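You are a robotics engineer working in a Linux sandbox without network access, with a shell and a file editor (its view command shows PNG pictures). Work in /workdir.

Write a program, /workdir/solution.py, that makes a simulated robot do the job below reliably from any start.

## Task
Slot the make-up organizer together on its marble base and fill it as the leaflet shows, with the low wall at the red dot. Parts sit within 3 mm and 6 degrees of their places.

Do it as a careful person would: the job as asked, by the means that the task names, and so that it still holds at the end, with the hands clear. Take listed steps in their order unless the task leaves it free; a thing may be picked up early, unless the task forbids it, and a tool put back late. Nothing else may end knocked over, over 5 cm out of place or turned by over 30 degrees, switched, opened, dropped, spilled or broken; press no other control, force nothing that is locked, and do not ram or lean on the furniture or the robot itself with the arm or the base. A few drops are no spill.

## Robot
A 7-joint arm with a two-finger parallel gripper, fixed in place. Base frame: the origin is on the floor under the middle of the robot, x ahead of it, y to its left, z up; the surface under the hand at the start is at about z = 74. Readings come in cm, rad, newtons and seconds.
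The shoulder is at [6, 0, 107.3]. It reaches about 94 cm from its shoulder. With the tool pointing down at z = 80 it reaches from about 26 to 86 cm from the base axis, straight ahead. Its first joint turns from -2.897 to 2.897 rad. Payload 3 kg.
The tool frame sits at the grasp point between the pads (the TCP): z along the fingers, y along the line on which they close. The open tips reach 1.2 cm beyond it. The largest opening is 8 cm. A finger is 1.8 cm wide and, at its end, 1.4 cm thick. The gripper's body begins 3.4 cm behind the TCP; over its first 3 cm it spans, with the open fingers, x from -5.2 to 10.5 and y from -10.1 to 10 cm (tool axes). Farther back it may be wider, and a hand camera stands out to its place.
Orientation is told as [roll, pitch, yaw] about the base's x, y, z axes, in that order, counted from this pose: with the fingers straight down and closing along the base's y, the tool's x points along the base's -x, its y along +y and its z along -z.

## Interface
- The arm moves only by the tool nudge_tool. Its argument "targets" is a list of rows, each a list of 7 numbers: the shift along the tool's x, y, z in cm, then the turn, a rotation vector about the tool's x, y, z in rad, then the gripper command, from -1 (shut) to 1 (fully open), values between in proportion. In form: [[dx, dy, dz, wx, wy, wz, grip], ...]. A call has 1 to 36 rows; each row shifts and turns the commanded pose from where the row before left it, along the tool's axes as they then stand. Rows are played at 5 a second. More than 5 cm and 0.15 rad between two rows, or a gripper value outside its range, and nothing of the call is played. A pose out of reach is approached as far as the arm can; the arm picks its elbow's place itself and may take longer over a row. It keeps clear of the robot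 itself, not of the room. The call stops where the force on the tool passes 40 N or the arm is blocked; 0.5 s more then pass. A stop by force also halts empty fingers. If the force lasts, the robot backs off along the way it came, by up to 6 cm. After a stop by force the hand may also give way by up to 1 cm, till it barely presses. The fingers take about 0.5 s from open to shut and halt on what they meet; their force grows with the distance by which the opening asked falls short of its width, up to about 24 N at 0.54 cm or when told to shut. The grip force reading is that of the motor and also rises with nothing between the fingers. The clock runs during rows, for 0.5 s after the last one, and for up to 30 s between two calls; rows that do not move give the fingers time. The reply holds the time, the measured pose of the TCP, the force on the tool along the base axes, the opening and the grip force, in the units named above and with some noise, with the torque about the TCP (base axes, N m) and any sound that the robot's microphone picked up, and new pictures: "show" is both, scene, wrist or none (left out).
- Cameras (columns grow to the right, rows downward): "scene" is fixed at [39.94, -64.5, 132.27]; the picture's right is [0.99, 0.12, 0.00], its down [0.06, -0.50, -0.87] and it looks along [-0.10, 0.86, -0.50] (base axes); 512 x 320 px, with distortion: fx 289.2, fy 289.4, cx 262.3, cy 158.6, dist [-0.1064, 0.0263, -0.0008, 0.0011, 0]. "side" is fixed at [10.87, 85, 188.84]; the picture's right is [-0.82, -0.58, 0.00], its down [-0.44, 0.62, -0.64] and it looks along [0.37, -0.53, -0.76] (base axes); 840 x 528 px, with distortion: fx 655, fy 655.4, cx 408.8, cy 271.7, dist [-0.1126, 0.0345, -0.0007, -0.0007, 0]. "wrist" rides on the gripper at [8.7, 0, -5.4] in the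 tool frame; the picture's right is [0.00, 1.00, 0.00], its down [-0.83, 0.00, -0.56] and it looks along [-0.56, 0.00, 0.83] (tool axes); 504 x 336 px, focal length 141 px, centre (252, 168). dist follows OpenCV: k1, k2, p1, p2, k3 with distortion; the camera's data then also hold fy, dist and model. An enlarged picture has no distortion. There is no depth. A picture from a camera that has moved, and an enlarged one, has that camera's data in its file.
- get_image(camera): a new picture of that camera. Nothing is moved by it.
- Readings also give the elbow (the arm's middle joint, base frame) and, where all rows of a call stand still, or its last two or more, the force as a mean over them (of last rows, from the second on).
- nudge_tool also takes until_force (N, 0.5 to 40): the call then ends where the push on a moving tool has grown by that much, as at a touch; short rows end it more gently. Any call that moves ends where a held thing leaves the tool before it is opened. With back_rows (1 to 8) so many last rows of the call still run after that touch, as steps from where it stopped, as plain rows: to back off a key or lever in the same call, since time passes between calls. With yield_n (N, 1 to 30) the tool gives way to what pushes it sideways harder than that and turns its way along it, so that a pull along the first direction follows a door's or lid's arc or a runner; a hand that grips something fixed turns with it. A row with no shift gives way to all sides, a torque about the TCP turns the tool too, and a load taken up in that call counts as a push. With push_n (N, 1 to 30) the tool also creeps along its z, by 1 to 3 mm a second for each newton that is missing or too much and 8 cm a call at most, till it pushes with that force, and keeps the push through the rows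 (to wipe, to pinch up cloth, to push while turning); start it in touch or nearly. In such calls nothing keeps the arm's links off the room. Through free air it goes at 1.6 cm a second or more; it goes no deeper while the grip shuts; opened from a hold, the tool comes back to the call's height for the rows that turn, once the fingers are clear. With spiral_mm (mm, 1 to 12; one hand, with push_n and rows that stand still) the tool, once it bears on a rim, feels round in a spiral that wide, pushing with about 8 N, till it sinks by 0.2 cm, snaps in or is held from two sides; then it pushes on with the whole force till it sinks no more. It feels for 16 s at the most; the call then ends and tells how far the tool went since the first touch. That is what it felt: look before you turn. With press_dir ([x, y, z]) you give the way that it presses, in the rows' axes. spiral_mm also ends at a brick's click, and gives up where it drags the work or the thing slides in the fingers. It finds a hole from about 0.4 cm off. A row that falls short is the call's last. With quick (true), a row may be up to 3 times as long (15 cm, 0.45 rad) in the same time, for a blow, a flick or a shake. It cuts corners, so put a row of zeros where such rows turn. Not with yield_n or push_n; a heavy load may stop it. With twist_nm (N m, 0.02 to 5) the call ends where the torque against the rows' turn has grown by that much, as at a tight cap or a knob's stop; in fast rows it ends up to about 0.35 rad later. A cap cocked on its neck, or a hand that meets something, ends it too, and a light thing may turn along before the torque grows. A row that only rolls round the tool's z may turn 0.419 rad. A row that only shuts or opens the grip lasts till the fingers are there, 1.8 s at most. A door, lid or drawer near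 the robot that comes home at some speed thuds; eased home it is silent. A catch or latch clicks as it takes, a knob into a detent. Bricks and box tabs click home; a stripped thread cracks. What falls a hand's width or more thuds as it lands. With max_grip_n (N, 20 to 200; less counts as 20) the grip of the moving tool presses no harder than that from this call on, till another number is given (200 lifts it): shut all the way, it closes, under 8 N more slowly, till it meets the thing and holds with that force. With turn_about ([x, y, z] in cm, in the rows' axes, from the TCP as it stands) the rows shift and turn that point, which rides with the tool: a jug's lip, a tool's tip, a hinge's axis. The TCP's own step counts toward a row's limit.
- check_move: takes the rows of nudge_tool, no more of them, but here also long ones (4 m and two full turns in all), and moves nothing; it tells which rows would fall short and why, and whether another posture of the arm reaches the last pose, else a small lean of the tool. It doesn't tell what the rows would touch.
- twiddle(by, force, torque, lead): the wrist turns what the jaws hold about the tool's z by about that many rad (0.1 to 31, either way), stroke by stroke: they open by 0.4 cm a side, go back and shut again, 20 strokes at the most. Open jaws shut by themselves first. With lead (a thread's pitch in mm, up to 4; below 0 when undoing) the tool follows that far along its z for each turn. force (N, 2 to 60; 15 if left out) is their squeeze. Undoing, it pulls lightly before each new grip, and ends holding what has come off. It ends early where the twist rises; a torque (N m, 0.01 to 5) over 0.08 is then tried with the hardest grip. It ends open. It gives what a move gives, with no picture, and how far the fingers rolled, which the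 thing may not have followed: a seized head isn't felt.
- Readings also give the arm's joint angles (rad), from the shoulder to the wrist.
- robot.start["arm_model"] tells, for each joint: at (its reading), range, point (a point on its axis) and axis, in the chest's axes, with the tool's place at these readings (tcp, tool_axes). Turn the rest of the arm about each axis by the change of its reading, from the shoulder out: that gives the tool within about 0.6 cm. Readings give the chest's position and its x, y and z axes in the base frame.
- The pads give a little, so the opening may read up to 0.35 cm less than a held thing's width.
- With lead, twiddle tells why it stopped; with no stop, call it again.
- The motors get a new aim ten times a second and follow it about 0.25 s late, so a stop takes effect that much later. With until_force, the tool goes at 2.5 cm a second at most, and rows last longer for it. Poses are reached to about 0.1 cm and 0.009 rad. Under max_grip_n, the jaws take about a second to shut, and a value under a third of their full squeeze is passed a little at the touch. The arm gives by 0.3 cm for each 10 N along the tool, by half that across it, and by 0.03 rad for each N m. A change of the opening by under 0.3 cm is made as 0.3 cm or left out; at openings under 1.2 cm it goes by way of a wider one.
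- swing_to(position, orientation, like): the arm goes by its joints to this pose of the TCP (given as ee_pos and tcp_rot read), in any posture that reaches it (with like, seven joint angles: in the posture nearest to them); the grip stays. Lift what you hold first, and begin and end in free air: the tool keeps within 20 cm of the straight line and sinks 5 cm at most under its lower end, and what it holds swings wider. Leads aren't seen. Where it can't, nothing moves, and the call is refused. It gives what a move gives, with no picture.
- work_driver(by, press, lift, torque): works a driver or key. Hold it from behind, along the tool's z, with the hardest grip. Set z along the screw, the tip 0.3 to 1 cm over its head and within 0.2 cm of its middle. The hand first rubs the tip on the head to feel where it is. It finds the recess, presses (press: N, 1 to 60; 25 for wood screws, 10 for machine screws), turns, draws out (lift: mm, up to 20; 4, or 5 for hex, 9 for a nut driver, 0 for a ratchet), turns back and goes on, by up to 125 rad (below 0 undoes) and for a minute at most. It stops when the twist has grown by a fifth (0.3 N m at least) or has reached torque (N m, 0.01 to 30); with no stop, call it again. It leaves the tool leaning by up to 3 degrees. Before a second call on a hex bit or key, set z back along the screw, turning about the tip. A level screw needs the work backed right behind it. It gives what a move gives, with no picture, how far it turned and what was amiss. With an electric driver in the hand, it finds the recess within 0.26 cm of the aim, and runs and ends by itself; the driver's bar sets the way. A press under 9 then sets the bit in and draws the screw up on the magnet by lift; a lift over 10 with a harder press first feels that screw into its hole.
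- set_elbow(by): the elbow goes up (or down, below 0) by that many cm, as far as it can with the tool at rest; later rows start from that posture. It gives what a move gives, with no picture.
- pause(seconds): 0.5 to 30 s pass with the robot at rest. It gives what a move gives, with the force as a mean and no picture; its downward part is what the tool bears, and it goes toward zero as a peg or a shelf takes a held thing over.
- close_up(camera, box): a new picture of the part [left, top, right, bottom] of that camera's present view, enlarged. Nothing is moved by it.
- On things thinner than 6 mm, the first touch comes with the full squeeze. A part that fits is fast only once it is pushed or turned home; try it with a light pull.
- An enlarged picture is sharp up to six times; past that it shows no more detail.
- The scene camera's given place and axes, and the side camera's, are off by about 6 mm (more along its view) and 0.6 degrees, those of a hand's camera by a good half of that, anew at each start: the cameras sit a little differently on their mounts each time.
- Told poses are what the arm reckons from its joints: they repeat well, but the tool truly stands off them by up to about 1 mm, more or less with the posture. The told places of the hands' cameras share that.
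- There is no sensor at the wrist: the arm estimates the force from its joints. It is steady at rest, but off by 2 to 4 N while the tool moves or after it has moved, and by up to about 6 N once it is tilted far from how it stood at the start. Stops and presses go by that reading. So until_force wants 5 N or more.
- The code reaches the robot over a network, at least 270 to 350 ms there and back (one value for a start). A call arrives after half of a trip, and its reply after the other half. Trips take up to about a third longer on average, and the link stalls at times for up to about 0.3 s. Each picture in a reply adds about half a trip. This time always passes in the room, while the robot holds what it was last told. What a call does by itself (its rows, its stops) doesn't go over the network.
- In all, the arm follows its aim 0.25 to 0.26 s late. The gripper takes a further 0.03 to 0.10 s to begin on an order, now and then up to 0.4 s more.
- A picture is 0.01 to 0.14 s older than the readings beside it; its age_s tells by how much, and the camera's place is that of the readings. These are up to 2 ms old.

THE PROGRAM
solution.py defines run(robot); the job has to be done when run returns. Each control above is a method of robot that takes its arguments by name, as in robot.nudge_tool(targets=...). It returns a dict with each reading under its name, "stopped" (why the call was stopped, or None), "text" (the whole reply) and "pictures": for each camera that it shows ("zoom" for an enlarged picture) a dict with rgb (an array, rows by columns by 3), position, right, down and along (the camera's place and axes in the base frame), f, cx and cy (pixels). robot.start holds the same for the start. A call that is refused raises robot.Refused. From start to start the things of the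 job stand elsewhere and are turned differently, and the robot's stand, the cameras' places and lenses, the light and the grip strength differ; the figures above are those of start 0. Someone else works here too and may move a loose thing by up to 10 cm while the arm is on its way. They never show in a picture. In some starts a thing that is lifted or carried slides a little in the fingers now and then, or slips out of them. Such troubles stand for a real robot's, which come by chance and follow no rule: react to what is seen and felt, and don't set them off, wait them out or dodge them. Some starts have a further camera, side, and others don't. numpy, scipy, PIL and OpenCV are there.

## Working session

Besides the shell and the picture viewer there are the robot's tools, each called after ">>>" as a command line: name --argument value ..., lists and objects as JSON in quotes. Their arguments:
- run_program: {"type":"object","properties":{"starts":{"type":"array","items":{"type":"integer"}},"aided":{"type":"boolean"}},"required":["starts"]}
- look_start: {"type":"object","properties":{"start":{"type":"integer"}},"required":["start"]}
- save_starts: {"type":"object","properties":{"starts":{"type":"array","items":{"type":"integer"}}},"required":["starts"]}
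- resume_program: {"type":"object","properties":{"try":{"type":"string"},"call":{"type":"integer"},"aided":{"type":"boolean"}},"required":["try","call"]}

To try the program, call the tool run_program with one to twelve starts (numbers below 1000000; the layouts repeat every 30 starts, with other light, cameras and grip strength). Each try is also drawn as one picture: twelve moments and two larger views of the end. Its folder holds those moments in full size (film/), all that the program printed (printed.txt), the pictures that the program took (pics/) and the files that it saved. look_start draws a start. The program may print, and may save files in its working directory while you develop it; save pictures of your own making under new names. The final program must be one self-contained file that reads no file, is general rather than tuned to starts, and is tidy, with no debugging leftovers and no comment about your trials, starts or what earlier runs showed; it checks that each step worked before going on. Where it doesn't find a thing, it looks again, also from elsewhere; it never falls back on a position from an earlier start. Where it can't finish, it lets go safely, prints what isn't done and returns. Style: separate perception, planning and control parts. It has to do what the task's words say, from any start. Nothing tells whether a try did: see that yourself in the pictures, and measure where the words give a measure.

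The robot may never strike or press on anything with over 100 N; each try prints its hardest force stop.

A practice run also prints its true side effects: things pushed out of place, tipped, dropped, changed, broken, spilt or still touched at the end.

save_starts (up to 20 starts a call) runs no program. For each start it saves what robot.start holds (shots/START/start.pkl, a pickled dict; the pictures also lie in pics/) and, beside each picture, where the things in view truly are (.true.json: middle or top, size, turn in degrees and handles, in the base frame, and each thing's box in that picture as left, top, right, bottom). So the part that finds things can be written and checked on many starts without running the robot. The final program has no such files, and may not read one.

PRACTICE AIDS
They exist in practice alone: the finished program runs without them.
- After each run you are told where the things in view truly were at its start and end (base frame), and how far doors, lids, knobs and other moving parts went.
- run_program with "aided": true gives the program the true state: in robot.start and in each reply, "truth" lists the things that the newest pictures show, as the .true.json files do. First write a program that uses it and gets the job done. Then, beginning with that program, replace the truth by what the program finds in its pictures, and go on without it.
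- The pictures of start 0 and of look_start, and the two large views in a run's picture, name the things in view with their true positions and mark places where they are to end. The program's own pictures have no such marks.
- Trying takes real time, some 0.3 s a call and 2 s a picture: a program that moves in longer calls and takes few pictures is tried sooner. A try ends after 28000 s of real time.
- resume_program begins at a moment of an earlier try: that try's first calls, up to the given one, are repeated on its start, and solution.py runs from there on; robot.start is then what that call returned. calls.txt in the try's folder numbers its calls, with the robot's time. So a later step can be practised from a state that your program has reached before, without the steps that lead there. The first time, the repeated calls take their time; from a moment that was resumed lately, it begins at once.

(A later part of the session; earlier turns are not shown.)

```bash
cd /workdir; cat dev/p80_work.py
```

```text
# ======================================================================================
# Control: picking parts up and putting them in
# ======================================================================================

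class Fitter:
    """Carries out moves, checking each stage by sight and by feel."""

    # Where one try after another is made to get a part in, from the measured place.
    PROBES = 0.17 * np.array([0 * X, 0 * X, X, -X, Y, -Y, X + Y, -X - Y, X - Y, Y - X,
                              2 * X, -2 * X, 2 * Y, -2 * Y])

    def __init__(self, scout):
        self.scout, self.hand, self.planner = scout, scout.hand, scout.planner
        self.scene = scout.scene
        self.width, self.origin = None, None  # of the grip, and where the part was taken

    @property
    def grasp(self):
        return Grasp(inverse(self.hand.in_hand), self.width, held=True)

    def check_hold(self):
        if self.hand.opening < min(self.width - 0.3, 0.6 * self.width):
            part, self.hand.held = self.hand.held, None
            self.scout.lose(part)
            self.scout.last_seen.append(self.origin)
            raise Trouble(f"the {part.kind.name} slipped out of the fingers")

    def confirm(self, part):
        """Looks at a part from just above it. Returns the small shift that it shows."""
        scene, kind = self.scene, part.kind
        wide = self.hand.picture(part.pose[:3, 3] + box_corners([-20, -20, -4], [20, 20, 6]))
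        for other in scene.loose():
            cover = scene.obstacles(other)
            if (not other.kind.flat and clear_views(other, [wide], cover, 0.6)
                    and other.kind.skin.share(other.pose, [wide], cover)[0] < 0.25):
                self.scout.lose(other)
        if self.scout.last_seen:
            SHOW('moved', [wide], [])  #DEV
            raise Trouble("a part has been moved")
        view = self.hand.picture(part.boxes.grown(0.5).corners())
        sigmas = [0.04, 0.15, 0.03, 0.03, 0.002, 0.005] if kind.flat else [0.15] * 3 + [0.01, 0.01, 0.03]
        sighting = refit(kind, part.pose, [view], scene.obstacles(part), sigmas)
        LOG('  pre c%.2f e%.2f' % (sighting.colour, sighting.edges), twist_between(part.pose, sighting.pose)); SHOW('pre', [view], [(kind.shape, sighting.pose)])  #DEV
        shift, angle = gap_between(part.pose, sighting.pose)
        if sighting.edges < 0.3 or shift > 0.6 or angle > 0.2:
            raise Trouble(f"the {kind.name} isn't as it was")
        change, part.pose = sighting.pose @ inverse(part.pose), sighting.pose
        return change

    def pick(self, move):
        hand, part, dock = self.hand, move.part, move.take
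        hand.open_to(dock.opening)
        self.scout.go_to(dock.bare, dock.posture)
        change = self.confirm(part)
        way_back = hand.tool
        if hand.glide(change @ dock.tool, 1.0, until_force=10) and hand.settle(change @ dock.tool):
            hand.open_to(0)
            hand.rest()
            LOG('  grip', hand.opening, hand.reply['gripper_force'], hand.force)  #DEV
            slack = 0.3 if dock.goal.actual is None else 0.3 + 0.42 * move.grasp.width
            if -0.38 < hand.opening - move.grasp.width < slack:
                self.width, self.origin, part.step = hand.opening, part.pose[:3, 3], None
                hand.hold(part, hand.tool @ inverse(move.grasp.tool))
                self.lift(dock.goal.lift)
                return
            hand.open_to(dock.opening)
        hand.glide(way_back, 1.0)
        raise Trouble(f"the {part.kind.name} could not be gripped")

    def lift(self, height):
        free = self.hand.shift(Z * height, 0.5, until_force=22)
        self.check_hold()
        if not free:
            raise Trouble(f"the {self.hand.held.kind.name} sticks")

    def measure_hold(self):
        """Measures how the part sits between the fingers. Returns the wrist camera's view."""
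        hand, part = self.hand, self.hand.held
        hand.rest()
        self.check_hold()
        for _ in range(3):
            expected = part.pose
            near = hand.picture(part.boxes.grown(0.8).corners(), 288)
            far = hand.room_picture(part.boxes.grown(3).corners())
            hand.hold(part, fit_held(part.kind, expected, hand.tool, near, far,
                                     self.scene.obstacles(part)))
            DUMP('held', kind=part.kind.name, T=expected, tool=hand.tool, views=[near, far], cover=vars(self.scene.obstacles(part)), fit=part.pose, truth=hand.robot.get_image(camera='wrist').get('truth') if 'truth' in hand.reply else None); SHOW('held', [far], [(part.kind.shape, part.pose)])  #DEV
            shift, angle = gap_between(expected, part.pose)
            if shift < 0.3 and angle < 0.06:
                break
        return near

    def measure_seat(self, step, view):
        """The seat as it shows in the same pictures as the part that hangs over it."""
        scene, load = self.scene, self.hand.held.kind.shape.boxes.at(self.hand.held.pose)
        seat = scene.seat(step)
        views = [view, self.hand.picture(
            np.r_[step.kind.shape.boxes.at(seat).grown(2).corners(), load.corners()])]
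        assembly = scene.assembly()
        cover = load.grown(0.05) + sum((p.boxes for p in scene.loose() if p is not self.hand.held), Boxes())
        base, share = best_fit(assembly, [scene.base], views,
                               expectation([0.2, 0.2, 0.05, 0.002, 0.002, 0.01]),
                               [0.3, 0.15, 0.08, 0.05], cover)
        LOG('  assembly %.2f' % share, twist_between(scene.base, base)); SHOW('hover', views, [(step.kind.shape, self.hand.held.pose), (assembly, base)])  #DEV
        change = base @ inverse(scene.base) if share > 0.25 else np.eye(4)
        if step.host:
            host = scene.seated(step.host)
            sighting = refit(host.kind, change @ host.pose, views,
                             load + scene.obstacles(host, self.hand.held), [0.12, 0.12, 0.03, 0.003, 0.003, 0.02])
            LOG('  host c%.2f e%.2f' % (sighting.colour, sighting.edges), twist_between(host.pose, sighting.pose))  #DEV
            if sighting.edges > 0.3:
                change = sighting.pose @ inverse(host.pose)
        return change @ seat

    def lower(self, target, beyond):
        """Lowers the held part to a pose, or a little beyond if it meets nothing there.

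        Returns how far above that pose it came to rest.
        """
        hand = self.hand
        hand.rest()
        bias, start = hand.force[2], (self.hand.held.pose - target)[2, 3]
        stops = [start - 0.8] * int(start > 2) + [0.35] + list(np.arange(0.1, -beyond - 0.11, -0.2))
        for stop in stops if beyond else stops[:-1] + [0]:
            height = (self.hand.held.pose - target)[2, 3]
            if height < stop + 0.05:
                continue
            free = hand.shift(Z * (stop - height), 0.25, until_force=8)
            hand.rest()
            self.check_hold()
            push, reached = hand.force[2] - bias, (self.hand.held.pose - target)[2, 3]
            LOG('    down', twist_between(target, self.hand.held.pose)[:3], hand.force - bias * Z)  #DEV
            if push > 4:
                hand.shift(Z * round(push / 40, 1))
                break
            if not free:
                return max(reached - 0.4, stop)
        return reached

    def put(self, goals, step=None):
        """Brings the held part down to one of the goals over which it hangs, and lets go."""
        hand, part = self.hand, self.hand.held
        for probe in self.PROBES:
            view = self.measure_hold()
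            if step:
                seat = nearest_turn(part.kind, self.measure_seat(step, view), self.hand.held.pose)
                goals = self.planner.seat_goals(step, seat)
            dock = self.planner.release(part, self.grasp, goals, np.eye(4)[None])
            if dock is None:
                raise Trouble(f"the {part.kind.name} has shifted too far in the fingers")
            goal = dock.goal
            entry = shifted(dock.laden, probe - 0.8 * Z)
            if not (hand.glide(shifted(entry, 0.5 * Z), 1.0, until_force=10) and hand.settle(entry)):
                raise Trouble(f"the {part.kind.name} met something")
            short = self.lower(shifted(goal.pose, Z * goal.drop), 0 if goal.drop else 0.9)
            LOG('  short %.2f drop %.1f' % (short, goal.drop))  #DEV
            if short < (0.3 if part.kind.flat else 0.9):
                self.let_go(dock)
                return
            self.lift(dock.laden[2, 3] - hand.tool[2, 3])
        raise Trouble(f"the {part.kind.name} doesn't go in")

    def let_go(self, dock):
        part, self.hand.held = self.hand.held, None
        part.pose = dock.goal.pose
        self.hand.open_to(dock.opening)
        self.hand.shift(dock.bare[:3, 3] - dock.tool[:3, 3], 0.8, until_force=15)
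        self.hand.rest()

    def check_result(self, part, step):
        """Looks from where the hand has withdrawn to, and from all sides if there is doubt."""
        view = self.hand.picture(part.boxes.grown(0.5).corners())
        along = 0.04 if part.kind.flat else 0.12
        sighting = refit(part.kind, part.pose, [view], self.scene.obstacles(part),
                         [along, 0.12, 0.12, 0.03, 0.01, 0.02])
        LOG('  done c%.2f e%.2f' % (sighting.colour, sighting.edges), twist_between(part.pose, sighting.pose)); SHOW('done', [view], [(part.kind.shape, sighting.pose)])  #DEV
        part.pose, part.handy = sighting.pose, tilt_of(sighting.pose) < 0.1
        fine = not step or self.scene.in_place(part.kind, part.pose, step)
        if step:
            self.scene.record(part, step)
        if not (fine and sighting.convincing):
            views = self.scout.look_around(part.pose[:3, 3], 9)
            SHOW('doubt', views, [(part.kind.shape, part.pose)])  #DEV
            self.scout.review(views)

    def carry(self, dock):
        try:
            self.scout.go_to(dock.laden, dock.posture)
        finally:
            self.check_hold()

    def perform(self, move):
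        LOG('== ' + move.part.kind.name, 'to seat' if move.step else 'aside', 'rough' if move.take.goal.actual is not None else '', 'from', move.part.pose[:3, 3], 'to', move.leave.goal.pose[:3, 3], 'pad', move.grasp.tool[:3, 3], 'tilts %.0f %.0f' % tuple(180 - math.degrees(tilt_of(d.tool)) for d in (move.take, move.leave)), 'cost %.1f %.1f' % (move.take.cost, move.leave.cost))  #DEV
        self.pick(move)
        self.carry(move.leave)
        self.put([move.leave.goal], move.step)
        self.check_result(move.part, move.step)

    def unload(self):
        """Frees the hand, by putting what it holds on a free spot."""
        part = self.hand.held
        docks = (self.planner.release(part, self.grasp, self.planner.rest_goals(part, standing),
                                      part.kind.symmetries) for standing in (True, False))
        dock = next(filter(None, docks), None)
        if dock is None:
            self.abandon()
            return
        self.carry(dock)
        self.put([dock.goal])
        self.check_result(part, None)

    def abandon(self):
        """Sets the held part down on a free spot just as it hangs, and lets it settle."""
        part = self.hand.held
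        dock = self.planner.release(part, self.grasp, self.planner.hanging_goals(part), np.eye(4)[None])
        if dock is None:
            raise Trouble(f"there is no place to leave the {part.kind.name}")
        self.carry(dock)
        self.lower(dock.goal.pose, 0.9)
        self.let_go(dock)
        self.scout.lose(part)


# ======================================================================================
# The job
# ======================================================================================

TABLE = 74.0
MOST_TROUBLES = 8  # at one step
MOST_MOVES = 70


class Job:
    def __init__(self, robot):
        self.hand, self.scene, self.steps = Hand(robot), Scene(TABLE), leaflet_steps()
        self.planner = Planner(self.hand.arm, self.scene)
        self.scout = Scout(self.hand, self.planner, self.steps)
        self.fitter = Fitter(self.scout)

    def undone(self):
        return [step for step in self.steps if not self.scene.seated(step)]

    def advance(self, step):
        """Makes one move towards a step."""
        if self.hand.held:
            self.fitter.unload()
        if self.scout.last_seen or step.kind in self.scout.missing():
            self.scout.search()
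        if self.undone()[0] is not step:
            return
        move = self.planner.next_move(step)
        if move is None:
            for part in self.scene.loose():
                if part.kind is step.kind and part in self.scene.parts:
                    self.scout.review(self.scout.look_around(part.pose[:3, 3], 12))
            raise Trouble(f"there is no way to bring the {step.kind.name} to its place")
        try:
            self.fitter.perform(move)
        except Trouble:
            move.part.troubles += 1
            if not self.hand.held and not self.scout.last_seen:
                self.scout.review(self.scout.look_around(move.part.pose[:3, 3], 10))
            raise

    def assemble(self):
        self.scout.survey()
        if self.scout.missing():
            self.scout.search()
        troubles = dict.fromkeys(self.steps, 0)
        for _ in range(MOST_MOVES):
            if not self.undone():
                views = self.scout.look_around(self.scene.base[:3, 3] + 4 * Z, 12)
                SHOW('final', views, [(self.scene.assembly(), self.scene.base)])  #DEV
                self.scout.review(views)
                if not self.undone():
                    return
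            step = self.undone()[0]
            try:
                self.advance(step)
            except Trouble as trouble:
                LOG('TROUBLE', trouble); print('%.0f' % self.hand.reply['clock'], trouble)  #DEV
                troubles[step] += 1
                if troubles[step] >= MOST_TROUBLES:
                    raise

    def finish(self):
        """Lets go of anything that is still held, and takes the hand clear of the work."""
        hand = self.hand
        for put_down in (self.fitter.unload, self.fitter.abandon):
            if hand.held:
                with contextlib.suppress(Trouble):
                    put_down()
        if hand.held:
            hand.shift(-30 * Z, 0.5, until_force=8)
            hand.open_to(min(hand.opening + 2, 8))
        hand.shift(6 * Z, until_force=10)


def run(robot):
    job = Job(robot)
    try:
        job.assemble()
    except Trouble as trouble:
        print(f"Stopped: {trouble}.")
    job.finish()
    undone = [step.kind.name for step in job.undone()]
    print("Not done: " + ", ".join(undone) if undone else "The organizer is assembled and filled.")
```

```bash
cd /workdir; cat dev/p75_survey.py; cat dev/p70_control.py
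```

```text
# ======================================================================================
# Control: travelling and looking
# ======================================================================================

class Scout:
    """Takes the camera about and keeps the scene up to date."""

    def __init__(self, hand, planner, steps):
        self.hand, self.planner, self.scene, self.steps = hand, planner, planner.scene, steps
        self.last_seen = []  # where parts went missing
        self.rounds = 0

    def travel(self, posture):
        """Goes to a posture, keeping the hand and what it holds clear of everything."""
        hand, obstacles = self.hand, self.scene.obstacles(self.hand.held)
        for _ in range(3):
            way = self.planner.route(hand.joints, posture, hand.load, obstacles)
            if way is not None:
                break
            LOG('  no route', hand.tool[:3, 3])  #DEV
            hand.shift(4 * Z - 2 * unit(hand.tool[:3, 3] * [1, 1, 0]), 1.0, until_force=12)
        if way is None or not all(hand.swing(q) for q in way):
            raise Trouble("the arm found no way")

    def go_to(self, T, like):
        """Travels to a pose of the tool, in a posture like the given one."""
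        posture, _ = self.planner.posture(T, self.scene.obstacles(self.hand.held), like, 8)
        if posture is None:
            raise Trouble("a pose is out of reach")
        self.travel(posture)
        shift, angle = gap_between(self.hand.tool, T)
        if (shift > 0.4 or angle > 0.03) and not self.hand.glide(T, 1.0, until_force=12):
            raise Trouble("the hand met something")
        self.hand.rest()

    def look(self, target, offset, points, swivel=0.0):
        """The view of these points from about this offset from a target, if it can be had."""
        posture = self.planner.viewpoint(self.hand.camera.mount, target, target + offset,
                                         self.hand.joints, swivel)
        if posture is None:
            LOG('  no viewpoint', target, offset)  #DEV
            return []
        self.travel(posture)
        self.hand.rest()
        return [self.hand.picture(points)]

    def look_around(self, target, radius):
        """Views of a place from three sides, which differ from call to call."""
        self.rounds += 1
        bearing = math.atan2(target[1], target[0]) + 0.4 * (self.rounds % 3 - 1)
        points = target + box_corners([-radius, -radius, -2], [radius, radius, 6])
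        scale = np.clip(0.55 + 0.025 * radius, 0.75, 1.05)
        offsets = scale * np.array([[-15, -14, 32], [-15, 14, 32], [3, 0, 35]]) @ turn(Z * bearing).T
        return sum((self.look(target, offset, points) for offset in offsets), [])

    def find_base(self):
        """Finds the base, and with it the camera's true place on the hand and its tint."""
        hand, scene = self.hand, self.scene
        for y in (8, -20, 36, 0, 20):
            target = np.array([62, y, scene.table])
            views = self.look(target, [-14, 0, 42], target + box_corners([-32, -38, 0], [28, 38, 0]))
            if not views:
                continue
            T, share = best_fit(scene.base_shape, [spot_base(views[0], scene.table)], views,
                                expectation([2, 2, 0.05, 0.002, 0.002, 0.1]), [1, 0.6, 0.3, 0.2], Boxes())
            LOG('spotted', T[:3, 3], '%.2f' % share)  #DEV
            if share < 0.25:
                continue
            fingers = [hand.picture(apply(hand.tool, box_corners(
                [-0.5, side * 3.8, -0.9], [1.2, side * 5.8, 1.5])), 288) for side in (1, -1)]
            outline, close = apply(T, box_corners([-9, -12, -2], [9, 12, 0])), []
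            for offset, swivel in (([-3, 0, 27], 0), ([-17, 0, 22], 0),
                                   ([-4, -13, 24], 1.1), ([-4, 13, 24], -1.1)):
                close += self.look(T[:3, 3], offset, outline, swivel)
            T, share = calibrate_wrist(hand.camera, scene.base_shape, T, close,
                                       finger_shape(hand.opening), fingers,
                                       [1, 0.7, 0.5, 0.3, 0.2, 0.1, 0.06, 0.06])
            LOG('base', T[:3, 3], '%.2f' % share, twist_between(np.eye(4), hand.camera.error))  #DEV
            if share > 0.4 and len(close) > 2:
                scene.base, hand.camera.cast = T, colour_cast(T, close)
                return views
            hand.camera.error = np.eye(4)
        raise Trouble("the base was not found")

    def find_walls(self, furniture):
        scene, views = self.scene, []
        centre = apply(furniture, np.mean(RACK_SLOTS, 0) + 3 * Z)
        for offset in ([-18, -3, 24], [-5, -14, 24], [2, -2, 26], [-16, 10, 24], [-10, -6, 28]):
            near = self.look(centre, offset, centre + box_corners([-14, -8, -3], [2, 8, 4]))
            if near:
                views += near + [self.hand.picture(centre + box_corners([2, -11, -3], [15, 11, 4]))]
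            if len(views) >= 6:
                kinds = [step.kind for step in self.steps if step.kind.flat]
                found = find_walls(kinds, furniture, views, scene.obstacles())
                if len(found) == len(kinds):
                    break
        if len(views) >= 6:
            for kind, T in ((sighting.kind, sighting.pose) for sighting in found):
                scene.parts.append(Part(kind, T))
                scene.slots.append((T @ pose(-Z * kind.height / 2), kind.shape.size[0]))
            LOG('walls', *['%s %.2f %.2f' % (s.kind.name[0], s.colour, s.edges) for s in found])  #DEV

    def zones(self, rows):
        return [apply(self.scene.base, [x, y, 0]) for k, y in enumerate(rows)
                for x in (-19, 16)[::1 - k % 2 * 2]]

    def survey(self):
        """Finds everything on the table, keeping high till that is done."""
        scene = self.scene
        views = self.find_base()
        scene.furnish(scene.base)
        scene.fixtures["leaflet"] = leaflet_shape().boxes.grown([3, 6, 1]).at(
            scene.base @ pose([19, 0, -2.6]))
        outline, from_room = apply(scene.base, box_corners([-11, -14, -2], [11, 14, 0])), []
        for zone in self.zones((-2, -40)):
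            views += self.look_around(zone, 19)
            from_room.append(self.hand.room_picture(outline))
        DUMP('cal', base=scene.base, views=from_room + [self.hand.room_picture(apply(scene.base, box_corners([-15, -39, -2], [17, 39, 0])))])  #DEV
        self.room_share = calibrate_fixed(self.hand.room_camera, scene.base_shape, scene.base, from_room, Boxes())
        self.hand.room_camera.cast = colour_cast(scene.base, from_room)
        LOG('room %.2f' % self.room_share, twist_between(np.eye(4), self.hand.room_camera.error)); SHOW('room', from_room, [(scene.base_shape, scene.base)])  #DEV
        furniture, share = find_furniture(scene.base, views)
        scene.furnish(furniture)
        leaflet, seen = find_leaflet(furniture, views)
        LOG('furniture', twist_between(scene.base, furniture), '%.2f' % share, 'leaflet', twist_between(furniture, leaflet), '%.2f' % seen)  #DEV
        if seen > 0.25:
            scene.fixtures["leaflet"] = leaflet_shape().boxes.at(leaflet)
        self.find_walls(furniture)
        self.collect(views, *scene.region(apply(scene.base, [0, -20, 0]), 45))

    def missing(self):
        kinds = [step.kind for step in self.steps]
        for part in self.scene.parts:
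            kinds.remove(part.kind)
        return kinds

    def collect(self, views, low, high):
        """Adds the missing parts that these views show in a region."""
        while self.missing():
            found = find_parts(self.missing(), views, self.scene, low, high)
            if not found:
                break
            self.scene.parts += [Part(sighting.kind, sighting.pose) for sighting in found]
            for s in found:  #DEV
                LOG('  found', s.kind.name, s.pose[:3, 3], 'tilt %.0f c%.2f e%.2f' % (math.degrees(tilt_of(s.pose)), s.colour, s.edges))  #DEV

    def lose(self, part, place=None):
        LOG('  lost', part.kind.name, part.pose[:3, 3])  #DEV
        self.scene.parts.remove(part)
        self.last_seen.append(part.pose[:3, 3] if place is None else place)

    def review(self, views):
        """Measures anew the parts that the views show well, and drops those that have gone."""
        scene = self.scene
        for part in list(scene.parts):
            if part is self.hand.held or scene.locked(part):
                continue
            cover = scene.obstacles(part)
            clear = clear_views(part, views, cover, 0.12 if part.step else 0.4)
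            if len(clear) < 2:
                continue
            sighting = refit(part.kind, part.pose, clear, cover, [0.2, 0.2, 0.2, 0.03, 0.03, 0.03])
            LOG('  review', part.kind.name, 'c%.2f e%.2f' % (sighting.colour, sighting.edges), twist_between(part.pose, sighting.pose))  #DEV
            if not (sighting.convincing or sighting.possible and (part.step or part.kind.flat)):
                self.lose(part)
            elif not (part.step and scene.in_place(part.kind, sighting.pose, part.step)):
                if part.step: LOG('  unseated', part.kind.name)  #DEV
                part.pose, part.step = sighting.pose, None
        scene.take_stock(self.steps)

    def search(self):
        """Looks for missing parts: where they were last seen, then all over the table."""
        places = [(place, radius) for radius in (13, 21) for place in self.last_seen]
        for place, radius in places + [(zone, 19) for zone in self.zones((-40, -2, 38))]:
            if not self.missing():
                break
            place = np.r_[place[:2], self.scene.table + 3]
            views = self.look_around(place, radius)
            SHOW('search', views, [])  #DEV
            self.review(views)
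            self.collect(views, *self.scene.region(place, radius + 4))
            self.scene.take_stock(self.steps)
        self.last_seen = []
# ======================================================================================
# Control: the hand and its camera
# ======================================================================================

class Trouble(Exception):
    """A step went wrong in a way that another try may mend."""


class Hand:
    def __init__(self, robot):
        self.robot, self.arm = robot, Arm(robot.start)
        self.grip = min(robot.start["opening"] / 4 - 1, 1)
        self.held, self.in_hand = None, None  # a part, and its pose in the tool's frame
        self.note(robot.start)
        self.camera = Camera("wrist", robot.start["pictures"]["wrist"], self.tool)
        self.room_camera = Camera("scene", robot.start["pictures"]["scene"])

    def ask(self, control, **arguments):
        try:
            return control(**arguments)
        except self.robot.Refused as refusal:
            raise Trouble(f"the robot refused a call ({refusal})") from refusal

    def note(self, reply):
        rotation = Rotation.from_euler("xyz", reply["tcp_rot"]).as_matrix() @ TOOL_DOWN
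        self.tool, self.joints = pose(reply["ee_pos"], rotation), np.array(reply["joint angles"])
        self.opening, self.force = reply["opening"], np.array(reply["force"])
        self.stopped = reply.get("stopped")
        if self.held:
            self.held.pose = self.tool @ self.in_hand
        self.reply = reply  #DEV

    def hold(self, part, T):
        """Notes that a part, which is now at T, rides with the tool."""
        self.held, self.in_hand, part.pose = part, inverse(self.tool) @ T, T

    @property
    def load(self):
        """The boxes of the hand and of what it holds, in the tool's frame."""
        boxes = hand_boxes(self.opening)
        return boxes + self.held.kind.shape.boxes.at(self.in_hand) if self.held else boxes

    def rows(self, poses):
        steps = [inverse(A) @ B for A, B in zip([self.tool] + poses, poses)]
        return [[*step[:3, 3], *turn_vector(step[:3, :3]), self.grip] for step in steps]

    def play(self, rows, **options):
        """Plays rows of any number. Returns whether they all ran."""
        for first in range(0, len(rows), 36):
            targets = [[float(value) for value in row] for row in rows[first:first + 36]]
            self.note(self.ask(self.robot.nudge_tool, targets=targets, **options))
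            if self.stopped:
                LOG('stopped', self.stopped, self.force)  #DEV
                return False
        return True

    def glide(self, T, step=1.5, **options):
        """Moves the tool in a straight line."""
        return self.play(self.rows(poses_between(self.tool, T, step)), **options)

    def shift(self, offset, step=1.5, **options):
        return self.glide(shifted(self.tool, offset), step, **options)

    def settle(self, T):
        """Goes as near to a pose close by as the arm's steps of 1 mm and half a degree allow."""
        for attempt in range(7):
            miss = twist_between(self.tool, T)
            if attempt < 4 and np.abs(miss[3:]).max() > 0.0058:
                moved = self.glide(T, 1.0)
            elif np.abs(miss[:3]).max() > 0.058:
                moved = self.shift(np.round(miss[:3], 1) * (np.abs(miss[:3]) > 0.058), 1.0)
            else:
                break
            if not moved:
                return False
        return True

    def swing(self, posture, splits=3):
        """Goes by the joints to a posture, in shorter stretches if the robot refuses the whole."""
        T = self.arm.tool(posture)
        orientation = Rotation.from_matrix(T[:3, :3] @ TOOL_DOWN).as_euler("xyz")
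        try:
            self.note(self.robot.swing_to(position=T[:3, 3].tolist(), like=posture.tolist(),
                                          orientation=orientation.tolist()))
        except self.robot.Refused:
            LOG('  refused', self.joints, posture)  #DEV
            return (splits > 0 and self.swing((self.joints + posture) / 2, splits - 1)
                    and self.swing(posture, splits - 1))
        if self.stopped or np.abs(self.joints - posture).max() > .15:  #DEV
            LOG('  swing', self.stopped, self.joints - posture)  #DEV
        return not self.stopped

    def open_to(self, opening):
        self.grip = float(np.clip(opening / 4 - 1, -1, 1))
        self.play([[0] * 6 + [self.grip]])

    def rest(self, seconds=0.5):
        self.note(self.robot.pause(seconds=seconds))

    def close_up(self, camera, box, robot):
        reply = self.ask(self.robot.close_up, camera=camera.name, box=box)
        return View(reply["pictures"]["zoom"], camera, robot)

    def picture(self, points, rows=215):
        """An enlarged view of the part of the wrist picture in which the points lie."""
        return self.close_up(self.camera, self.camera.box(apply(inverse(self.tool), points), rows),
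                             (finger_boxes(self.opening) + HAND_BODY).at(self.tool))

    def room_picture(self, points):
        """The same from the camera that is fixed in the room."""
        centres, radii = self.arm.balls(self.joints)
        links = Boxes(centres, [np.eye(3)] * len(radii), np.outer(radii, [0.9] * 3))
        return self.close_up(self.room_camera, self.room_camera.box(points),
                             links + hand_boxes(self.opening).grown(0.15).at(self.tool))
```

```bash
cd /workdir; for s in 142 127; do echo "=== $s"; grep -n -v '^    down\|^  assembly\|^  host' runs/016_start$s/log.txt | tail -60 | cut -c1-200; done
```

```text
=== 142
151: 836   pre c0.93 e0.88 [-0.006 -0.03   0.083  0.005  0.006  0.003]
152: 839   grip 4.76 34.1 [-0.7 -0.6  1.6]
153: 842   refused [-0.178  1.094 -0.225  1.005 -0.201  0.312 -2.602] [-0.389  0.281  0.255  2.14   0.844  1.053  0.872]
154: 842   refused [-0.178  1.094 -0.225  1.005 -0.201  0.312 -2.602] [-0.283  0.687  0.015  1.572  0.321  0.682 -0.865]
155: 857   held firm 18.2 [-0.025  0.023 -0.069  0.003] slid 18.1 [-0.046  0.024 -0.087 -0.005]
156: 860   assembly 0.83 [ 0.123  0.015  0.022 -0.     0.003  0.001]
157: 865     down [-0.004  0.03   4.781] [-0.4 -1.7 -0.1]
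158: 868     down [0.056 0.04  0.441] [0.1 0.  0.3]
159: 869     down [0.046 0.04  0.131] [ 0.7 -0.3  1.1]
160: 871     down [ 0.036  0.04  -0.029] [1.1 0.1 0.3]
161: 871   short -0.03 drop 0.6
162: 874   done c0.87 e0.84 [ 0.04   0.001  0.023  0.003 -0.     0.   ]
163: 875 == bottle to seat  from [ 58.206 -16.525  80.397] to [66.4   10.958 82.165] pad [0.  0.  2.6] tilts 0 0 cost 0.0 0.0
164: 880   lost yellow brush [35.276 40.205 74.784]
165: 880 TROUBLE a part has been moved
166: 888   review teal brush c0.98 e0.68 [ 0.054  0.01   0.049 -0.004  0.013  0.002]
167: 889   rejected yellow brush [31.656 36.096 74.427] 0.87 0.43 gap -1.97
168: 889   found yellow brush [31.66  36.095 74.392] tilt 94 c0.86 e0.43
169: 889 == bottle to seat  from [ 58.206 -16.525  80.397] to [66.4   10.958 82.165] pad [0.  0.  2.6] tilts 0 0 cost 0.0 0.0
170: 893   lost yellow brush [31.66  36.095 74.392]
171: 893 TROUBLE a part has been moved
172: 894   swing None [-0.164 -0.007  0.166  0.004 -0.006 -0.005  0.005]
173: 901   review teal brush c1.00 e0.70 [-0.001 -0.006 -0.002  0.004 -0.013  0.002]
174: 901   rejected yellow brush [31.634 36.129 74.533] 0.82 0.37 gap -1.05
175: 901   found yellow brush [35.285 40.262 74.844] tilt 88 c0.82 e0.60
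176: 901 == bottle to seat  from [ 58.206 -16.525  80.397] to [66.4   10.958 82.165] pad [0.  0.  2.6] tilts 0 0 cost 0.0 0.0
177: 905   lost yellow brush [35.285 40.262 74.844]
178: 905 TROUBLE a part has been moved
179: 913   review teal brush c0.99 e0.64 [ 0.023 -0.006  0.003 -0.003 -0.002  0.008]
180: 913   rejected yellow brush [35.299 40.263 74.76 ] 0.87 0.60 gap -2.01
181: 913   found yellow brush [35.295 40.262 74.77 ] tilt 88 c0.87 e0.61
182: 913 == bottle to seat  from [ 58.206 -16.525  80.397] to [66.4   10.958 82.165] pad [0.  0.  2.6] tilts 0 0 cost 0.0 0.0
183: 917   lost yellow brush [35.295 40.262 74.77 ]
184: 917 TROUBLE a part has been moved
185: 925   review teal brush c0.99 e0.67 [-0.028  0.031  0.022 -0.002  0.008 -0.003]
186: 926   rejected yellow brush [31.645 36.112 74.445] 0.86 0.42 gap -1.01
187: 926   found yellow brush [35.296 40.258 74.761] tilt 87 c0.86 e0.63
188: 926 == bottle to seat  from [ 58.206 -16.525  80.397] to [66.4   10.958 82.165] pad [0.  0.  2.6] tilts 0 0 cost 0.0 0.0
189: 930   lost yellow brush [35.296 40.258 74.761]
190: 930 TROUBLE a part has been moved
191: 938   review teal brush c0.98 e0.65 [-0.001 -0.011  0.029  0.005 -0.009 -0.003]
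192: 941   rejected yellow brush [35.305 40.259 74.781] 0.86 0.63 gap -1.98
193: 941   rejected yellow brush [31.662 36.117 74.54 ] 0.86 0.42 gap -1.01
194: 941   found yellow brush [35.304 40.258 74.78 ] tilt 88 c0.86 e0.63
195: 942 == bottle to seat  from [ 58.206 -16.525  80.397] to [66.4   10.958 82.165] pad [0.  0.  2.6] tilts 0 0 cost 0.0 0.0
196: 946   lost yellow brush [35.304 40.258 74.78 ]
197: 946 TROUBLE a part has been moved
198: 953   review teal brush c0.99 e0.64 [ 0.023 -0.021 -0.047 -0.006  0.001  0.007]
199: 953   rejected yellow brush [31.677 36.113 74.523] 0.88 0.41 gap -1.04
200: 953   found yellow brush [35.291 40.246 74.764] tilt 88 c0.87 e0.61
201: 954 == bottle to seat  from [ 58.206 -16.525  80.397] to [66.4   10.958 82.165] pad [0.  0.  2.6] tilts 0 0 cost 0.0 0.0
202: 957   lost yellow brush [35.291 40.246 74.764]
203: 957 TROUBLE a part has been moved
204: 964   review teal brush c0.98 e0.70 [-0.013  0.014  0.021 -0.001  0.005 -0.005]
205: 966   rejected yellow brush [31.65  36.109 74.431] 0.85 0.42 gap -1.04
206: 966   rejected yellow brush [31.65  36.112 74.433] 0.85 0.42 gap -1.03
207: 966   found yellow brush [35.309 40.255 74.747] tilt 88 c0.85 e0.63
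208: 966 == bottle to seat  from [ 58.206 -16.525  80.397] to [66.4   10.958 82.165] pad [0.  0.  2.6] tilts 0 0 cost 0.0 0.0
209: 969   lost yellow brush [35.309 40.255 74.747]
210: 969 TROUBLE a part has been moved
=== 127
249:1141     down [0.085 0.054 0.368] [ 0.3 -1.1  0.5]
250:1143     down [0.085 0.084 0.098] [ 0.1 -1.3  1. ]
251:1146     down [0.104 0.093 0.089] [-0.6 -1.4  5.4]
252:1147   short 0.09 drop 0.0
253:1153   done c0.34 e0.60 [-0.045  0.125  0.059  0.003  0.014  0.   ]
254:1162   review dark holder c0.94 e0.68 [ 0.071  0.031  0.014  0.024 -0.006  0.011]
255:1162   review bottle c0.71 e0.66 [ 0.076  0.11   0.095 -0.004 -0.    -0.006]
256:1162   review red lipstick c0.92 e0.86 [ 0.065 -0.099  0.032  0.018 -0.004 -0.015]
257:1162   review orange lipstick c0.99 e0.82 [ 0.2   -0.075  0.107  0.008 -0.001 -0.01 ]
258:1162   review purple lipstick c0.95 e0.77 [ 0.142 -0.051  0.043  0.     0.008  0.017]
259:1162   review teal brush c0.96 e0.73 [ 0.044 -0.018  0.065  0.005  0.003  0.003]
260:1164 == yellow brush to seat  from [ 77.142 -15.973  82.7  ] to [66.341  5.497 87.498] pad [ 0.212  0.    -0.788] tilts 45 45 cost 1.3 1.2
261:1169   pre c0.84 e0.85 [-0.035 -0.077  0.199 -0.006 -0.001  0.   ]
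262:1175   grip 1.1 39.1 [0.7 0.8 0.7]
263:1185   held firm 40.8 [ 0.098 -0.068  0.236 -0.002] slid 41.4 [-0.003 -0.067  0.317 -0.001]
264:1187   assembly 0.59 [0.039 0.003 0.009 0.002 0.005 0.004]
265:1187   host c0.80 e0.78 [ 0.051 -0.011 -0.018  0.002  0.005  0.008]
266:1187 TROUBLE the yellow brush has shifted too far in the fingers
267:1195     down [ 0.005 -0.039  1.715] [-0.2 -0.1 -0.7]
268:1196     down [-0.025 -0.009  0.375] [ 0.5 -0.1  0.1]
269:1198     down [0.017 0.001 0.196] [-0.1  0.9  2.4]
270:1199 stopped stopped in row 2: the force on the tool changed by as much as was asked; the commanded pose now lies on the row's line, as far along as the tool got [-0.2  0.8  2. ]
271:1200     down [ 0.047 -0.02   0.195] [-0.1  0.8  0.4]
272:1202   lost yellow brush [ 43.198 -35.767  81.393]
273:1210   rejected yellow brush [ 43.372 -35.772  81.584] 0.90 0.75 gap -1.98
274:1210   found yellow brush [ 43.372 -35.772  81.584] tilt 0 c0.90 e0.75
275:1211 == yellow brush to seat  from [ 43.372 -35.772  81.584] to [66.341  5.497 87.498] pad [ 0.212  0.    -0.788] tilts 45 45 cost 1.2 1.2
276:1214   lost yellow brush [ 43.372 -35.772  81.584]
277:1214 TROUBLE a part has been moved
278:1221   rejected yellow brush [ 43.362 -35.792  81.561] 0.92 0.72 gap -1.98
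279:1221   found yellow brush [ 43.362 -35.792  81.561] tilt 0 c0.92 e0.72
280:1223 == yellow brush to seat  from [ 43.362 -35.792  81.561] to [66.341  5.497 87.498] pad [ 0.212  0.    -0.788] tilts 45 45 cost 1.2 1.2
281:1226   lost yellow brush [ 43.362 -35.792  81.561]
282:1226 TROUBLE a part has been moved
283:1233   rejected yellow brush [ 43.379 -35.822  81.546] 0.89 0.74 gap -1.98
284:1233   found yellow brush [ 43.379 -35.822  81.546] tilt 0 c0.89 e0.74
285:1234 == yellow brush to seat  from [ 43.379 -35.822  81.546] to [66.341  5.497 87.498] pad [ 0.212  0.    -0.788] tilts 45 45 cost 1.2 1.2
286:1237   lost yellow brush [ 43.379 -35.822  81.546]
287:1237 TROUBLE a part has been moved
288:1244   rejected yellow brush [ 43.373 -35.782  81.609] 0.88 0.73 gap -1.98
289:1244   found yellow brush [ 43.373 -35.782  81.609] tilt 0 c0.88 e0.73
290:1245 == yellow brush to seat  from [ 43.373 -35.782  81.609] to [66.341  5.497 87.498] pad [ 0.212  0.    -0.788] tilts 45 45 cost 1.2 1.2
291:1248   lost yellow brush [ 43.373 -35.782  81.609]
292:1248 TROUBLE a part has been moved
293:1255   rejected yellow brush [ 43.363 -35.797  81.547] 0.91 0.75 gap -1.98
294:1255   found yellow brush [ 43.363 -35.797  81.547] tilt 0 c0.91 e0.75
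295:1256 == yellow brush to seat  from [ 43.363 -35.797  81.547] to [66.341  5.497 87.498] pad [ 0.212  0.    -0.788] tilts 45 45 cost 1.2 1.2
296:1259   lost yellow brush [ 43.363 -35.797  81.547]
297:1259 TROUBLE a part has been moved
298:1267   rejected yellow brush [ 43.383 -35.781  81.564] 0.89 0.73 gap -1.98
299:1267   rejected yellow brush [ 43.383 -35.781  81.564] 0.89 0.73 gap -1.98
300:1267   found yellow brush [ 43.383 -35.781  81.564] tilt 0 c0.89 e0.73
301:1268 == yellow brush to seat  from [ 43.383 -35.781  81.564] to [66.341  5.497 87.498] pad [ 0.212  0.    -0.788] tilts 45 45 cost 1.2 1.2
302:1271   lost yellow brush [ 43.383 -35.781  81.564]
303:1271 TROUBLE a part has been moved
304:1279   rejected yellow brush [ 43.36  -35.77   81.602] 0.87 0.75 gap -1.98
305:1279   found yellow brush [ 43.36  -35.77   81.602] tilt 0 c0.87 e0.75
306:1280 == yellow brush to seat  from [ 43.36  -35.77   81.602] to [66.341  5.497 87.498] pad [ 0.212  0.    -0.788] tilts 45 45 cost 1.2 1.2
307:1283   lost yellow brush [ 43.36  -35.77   81.602]
308:1283 TROUBLE a part has been moved
```

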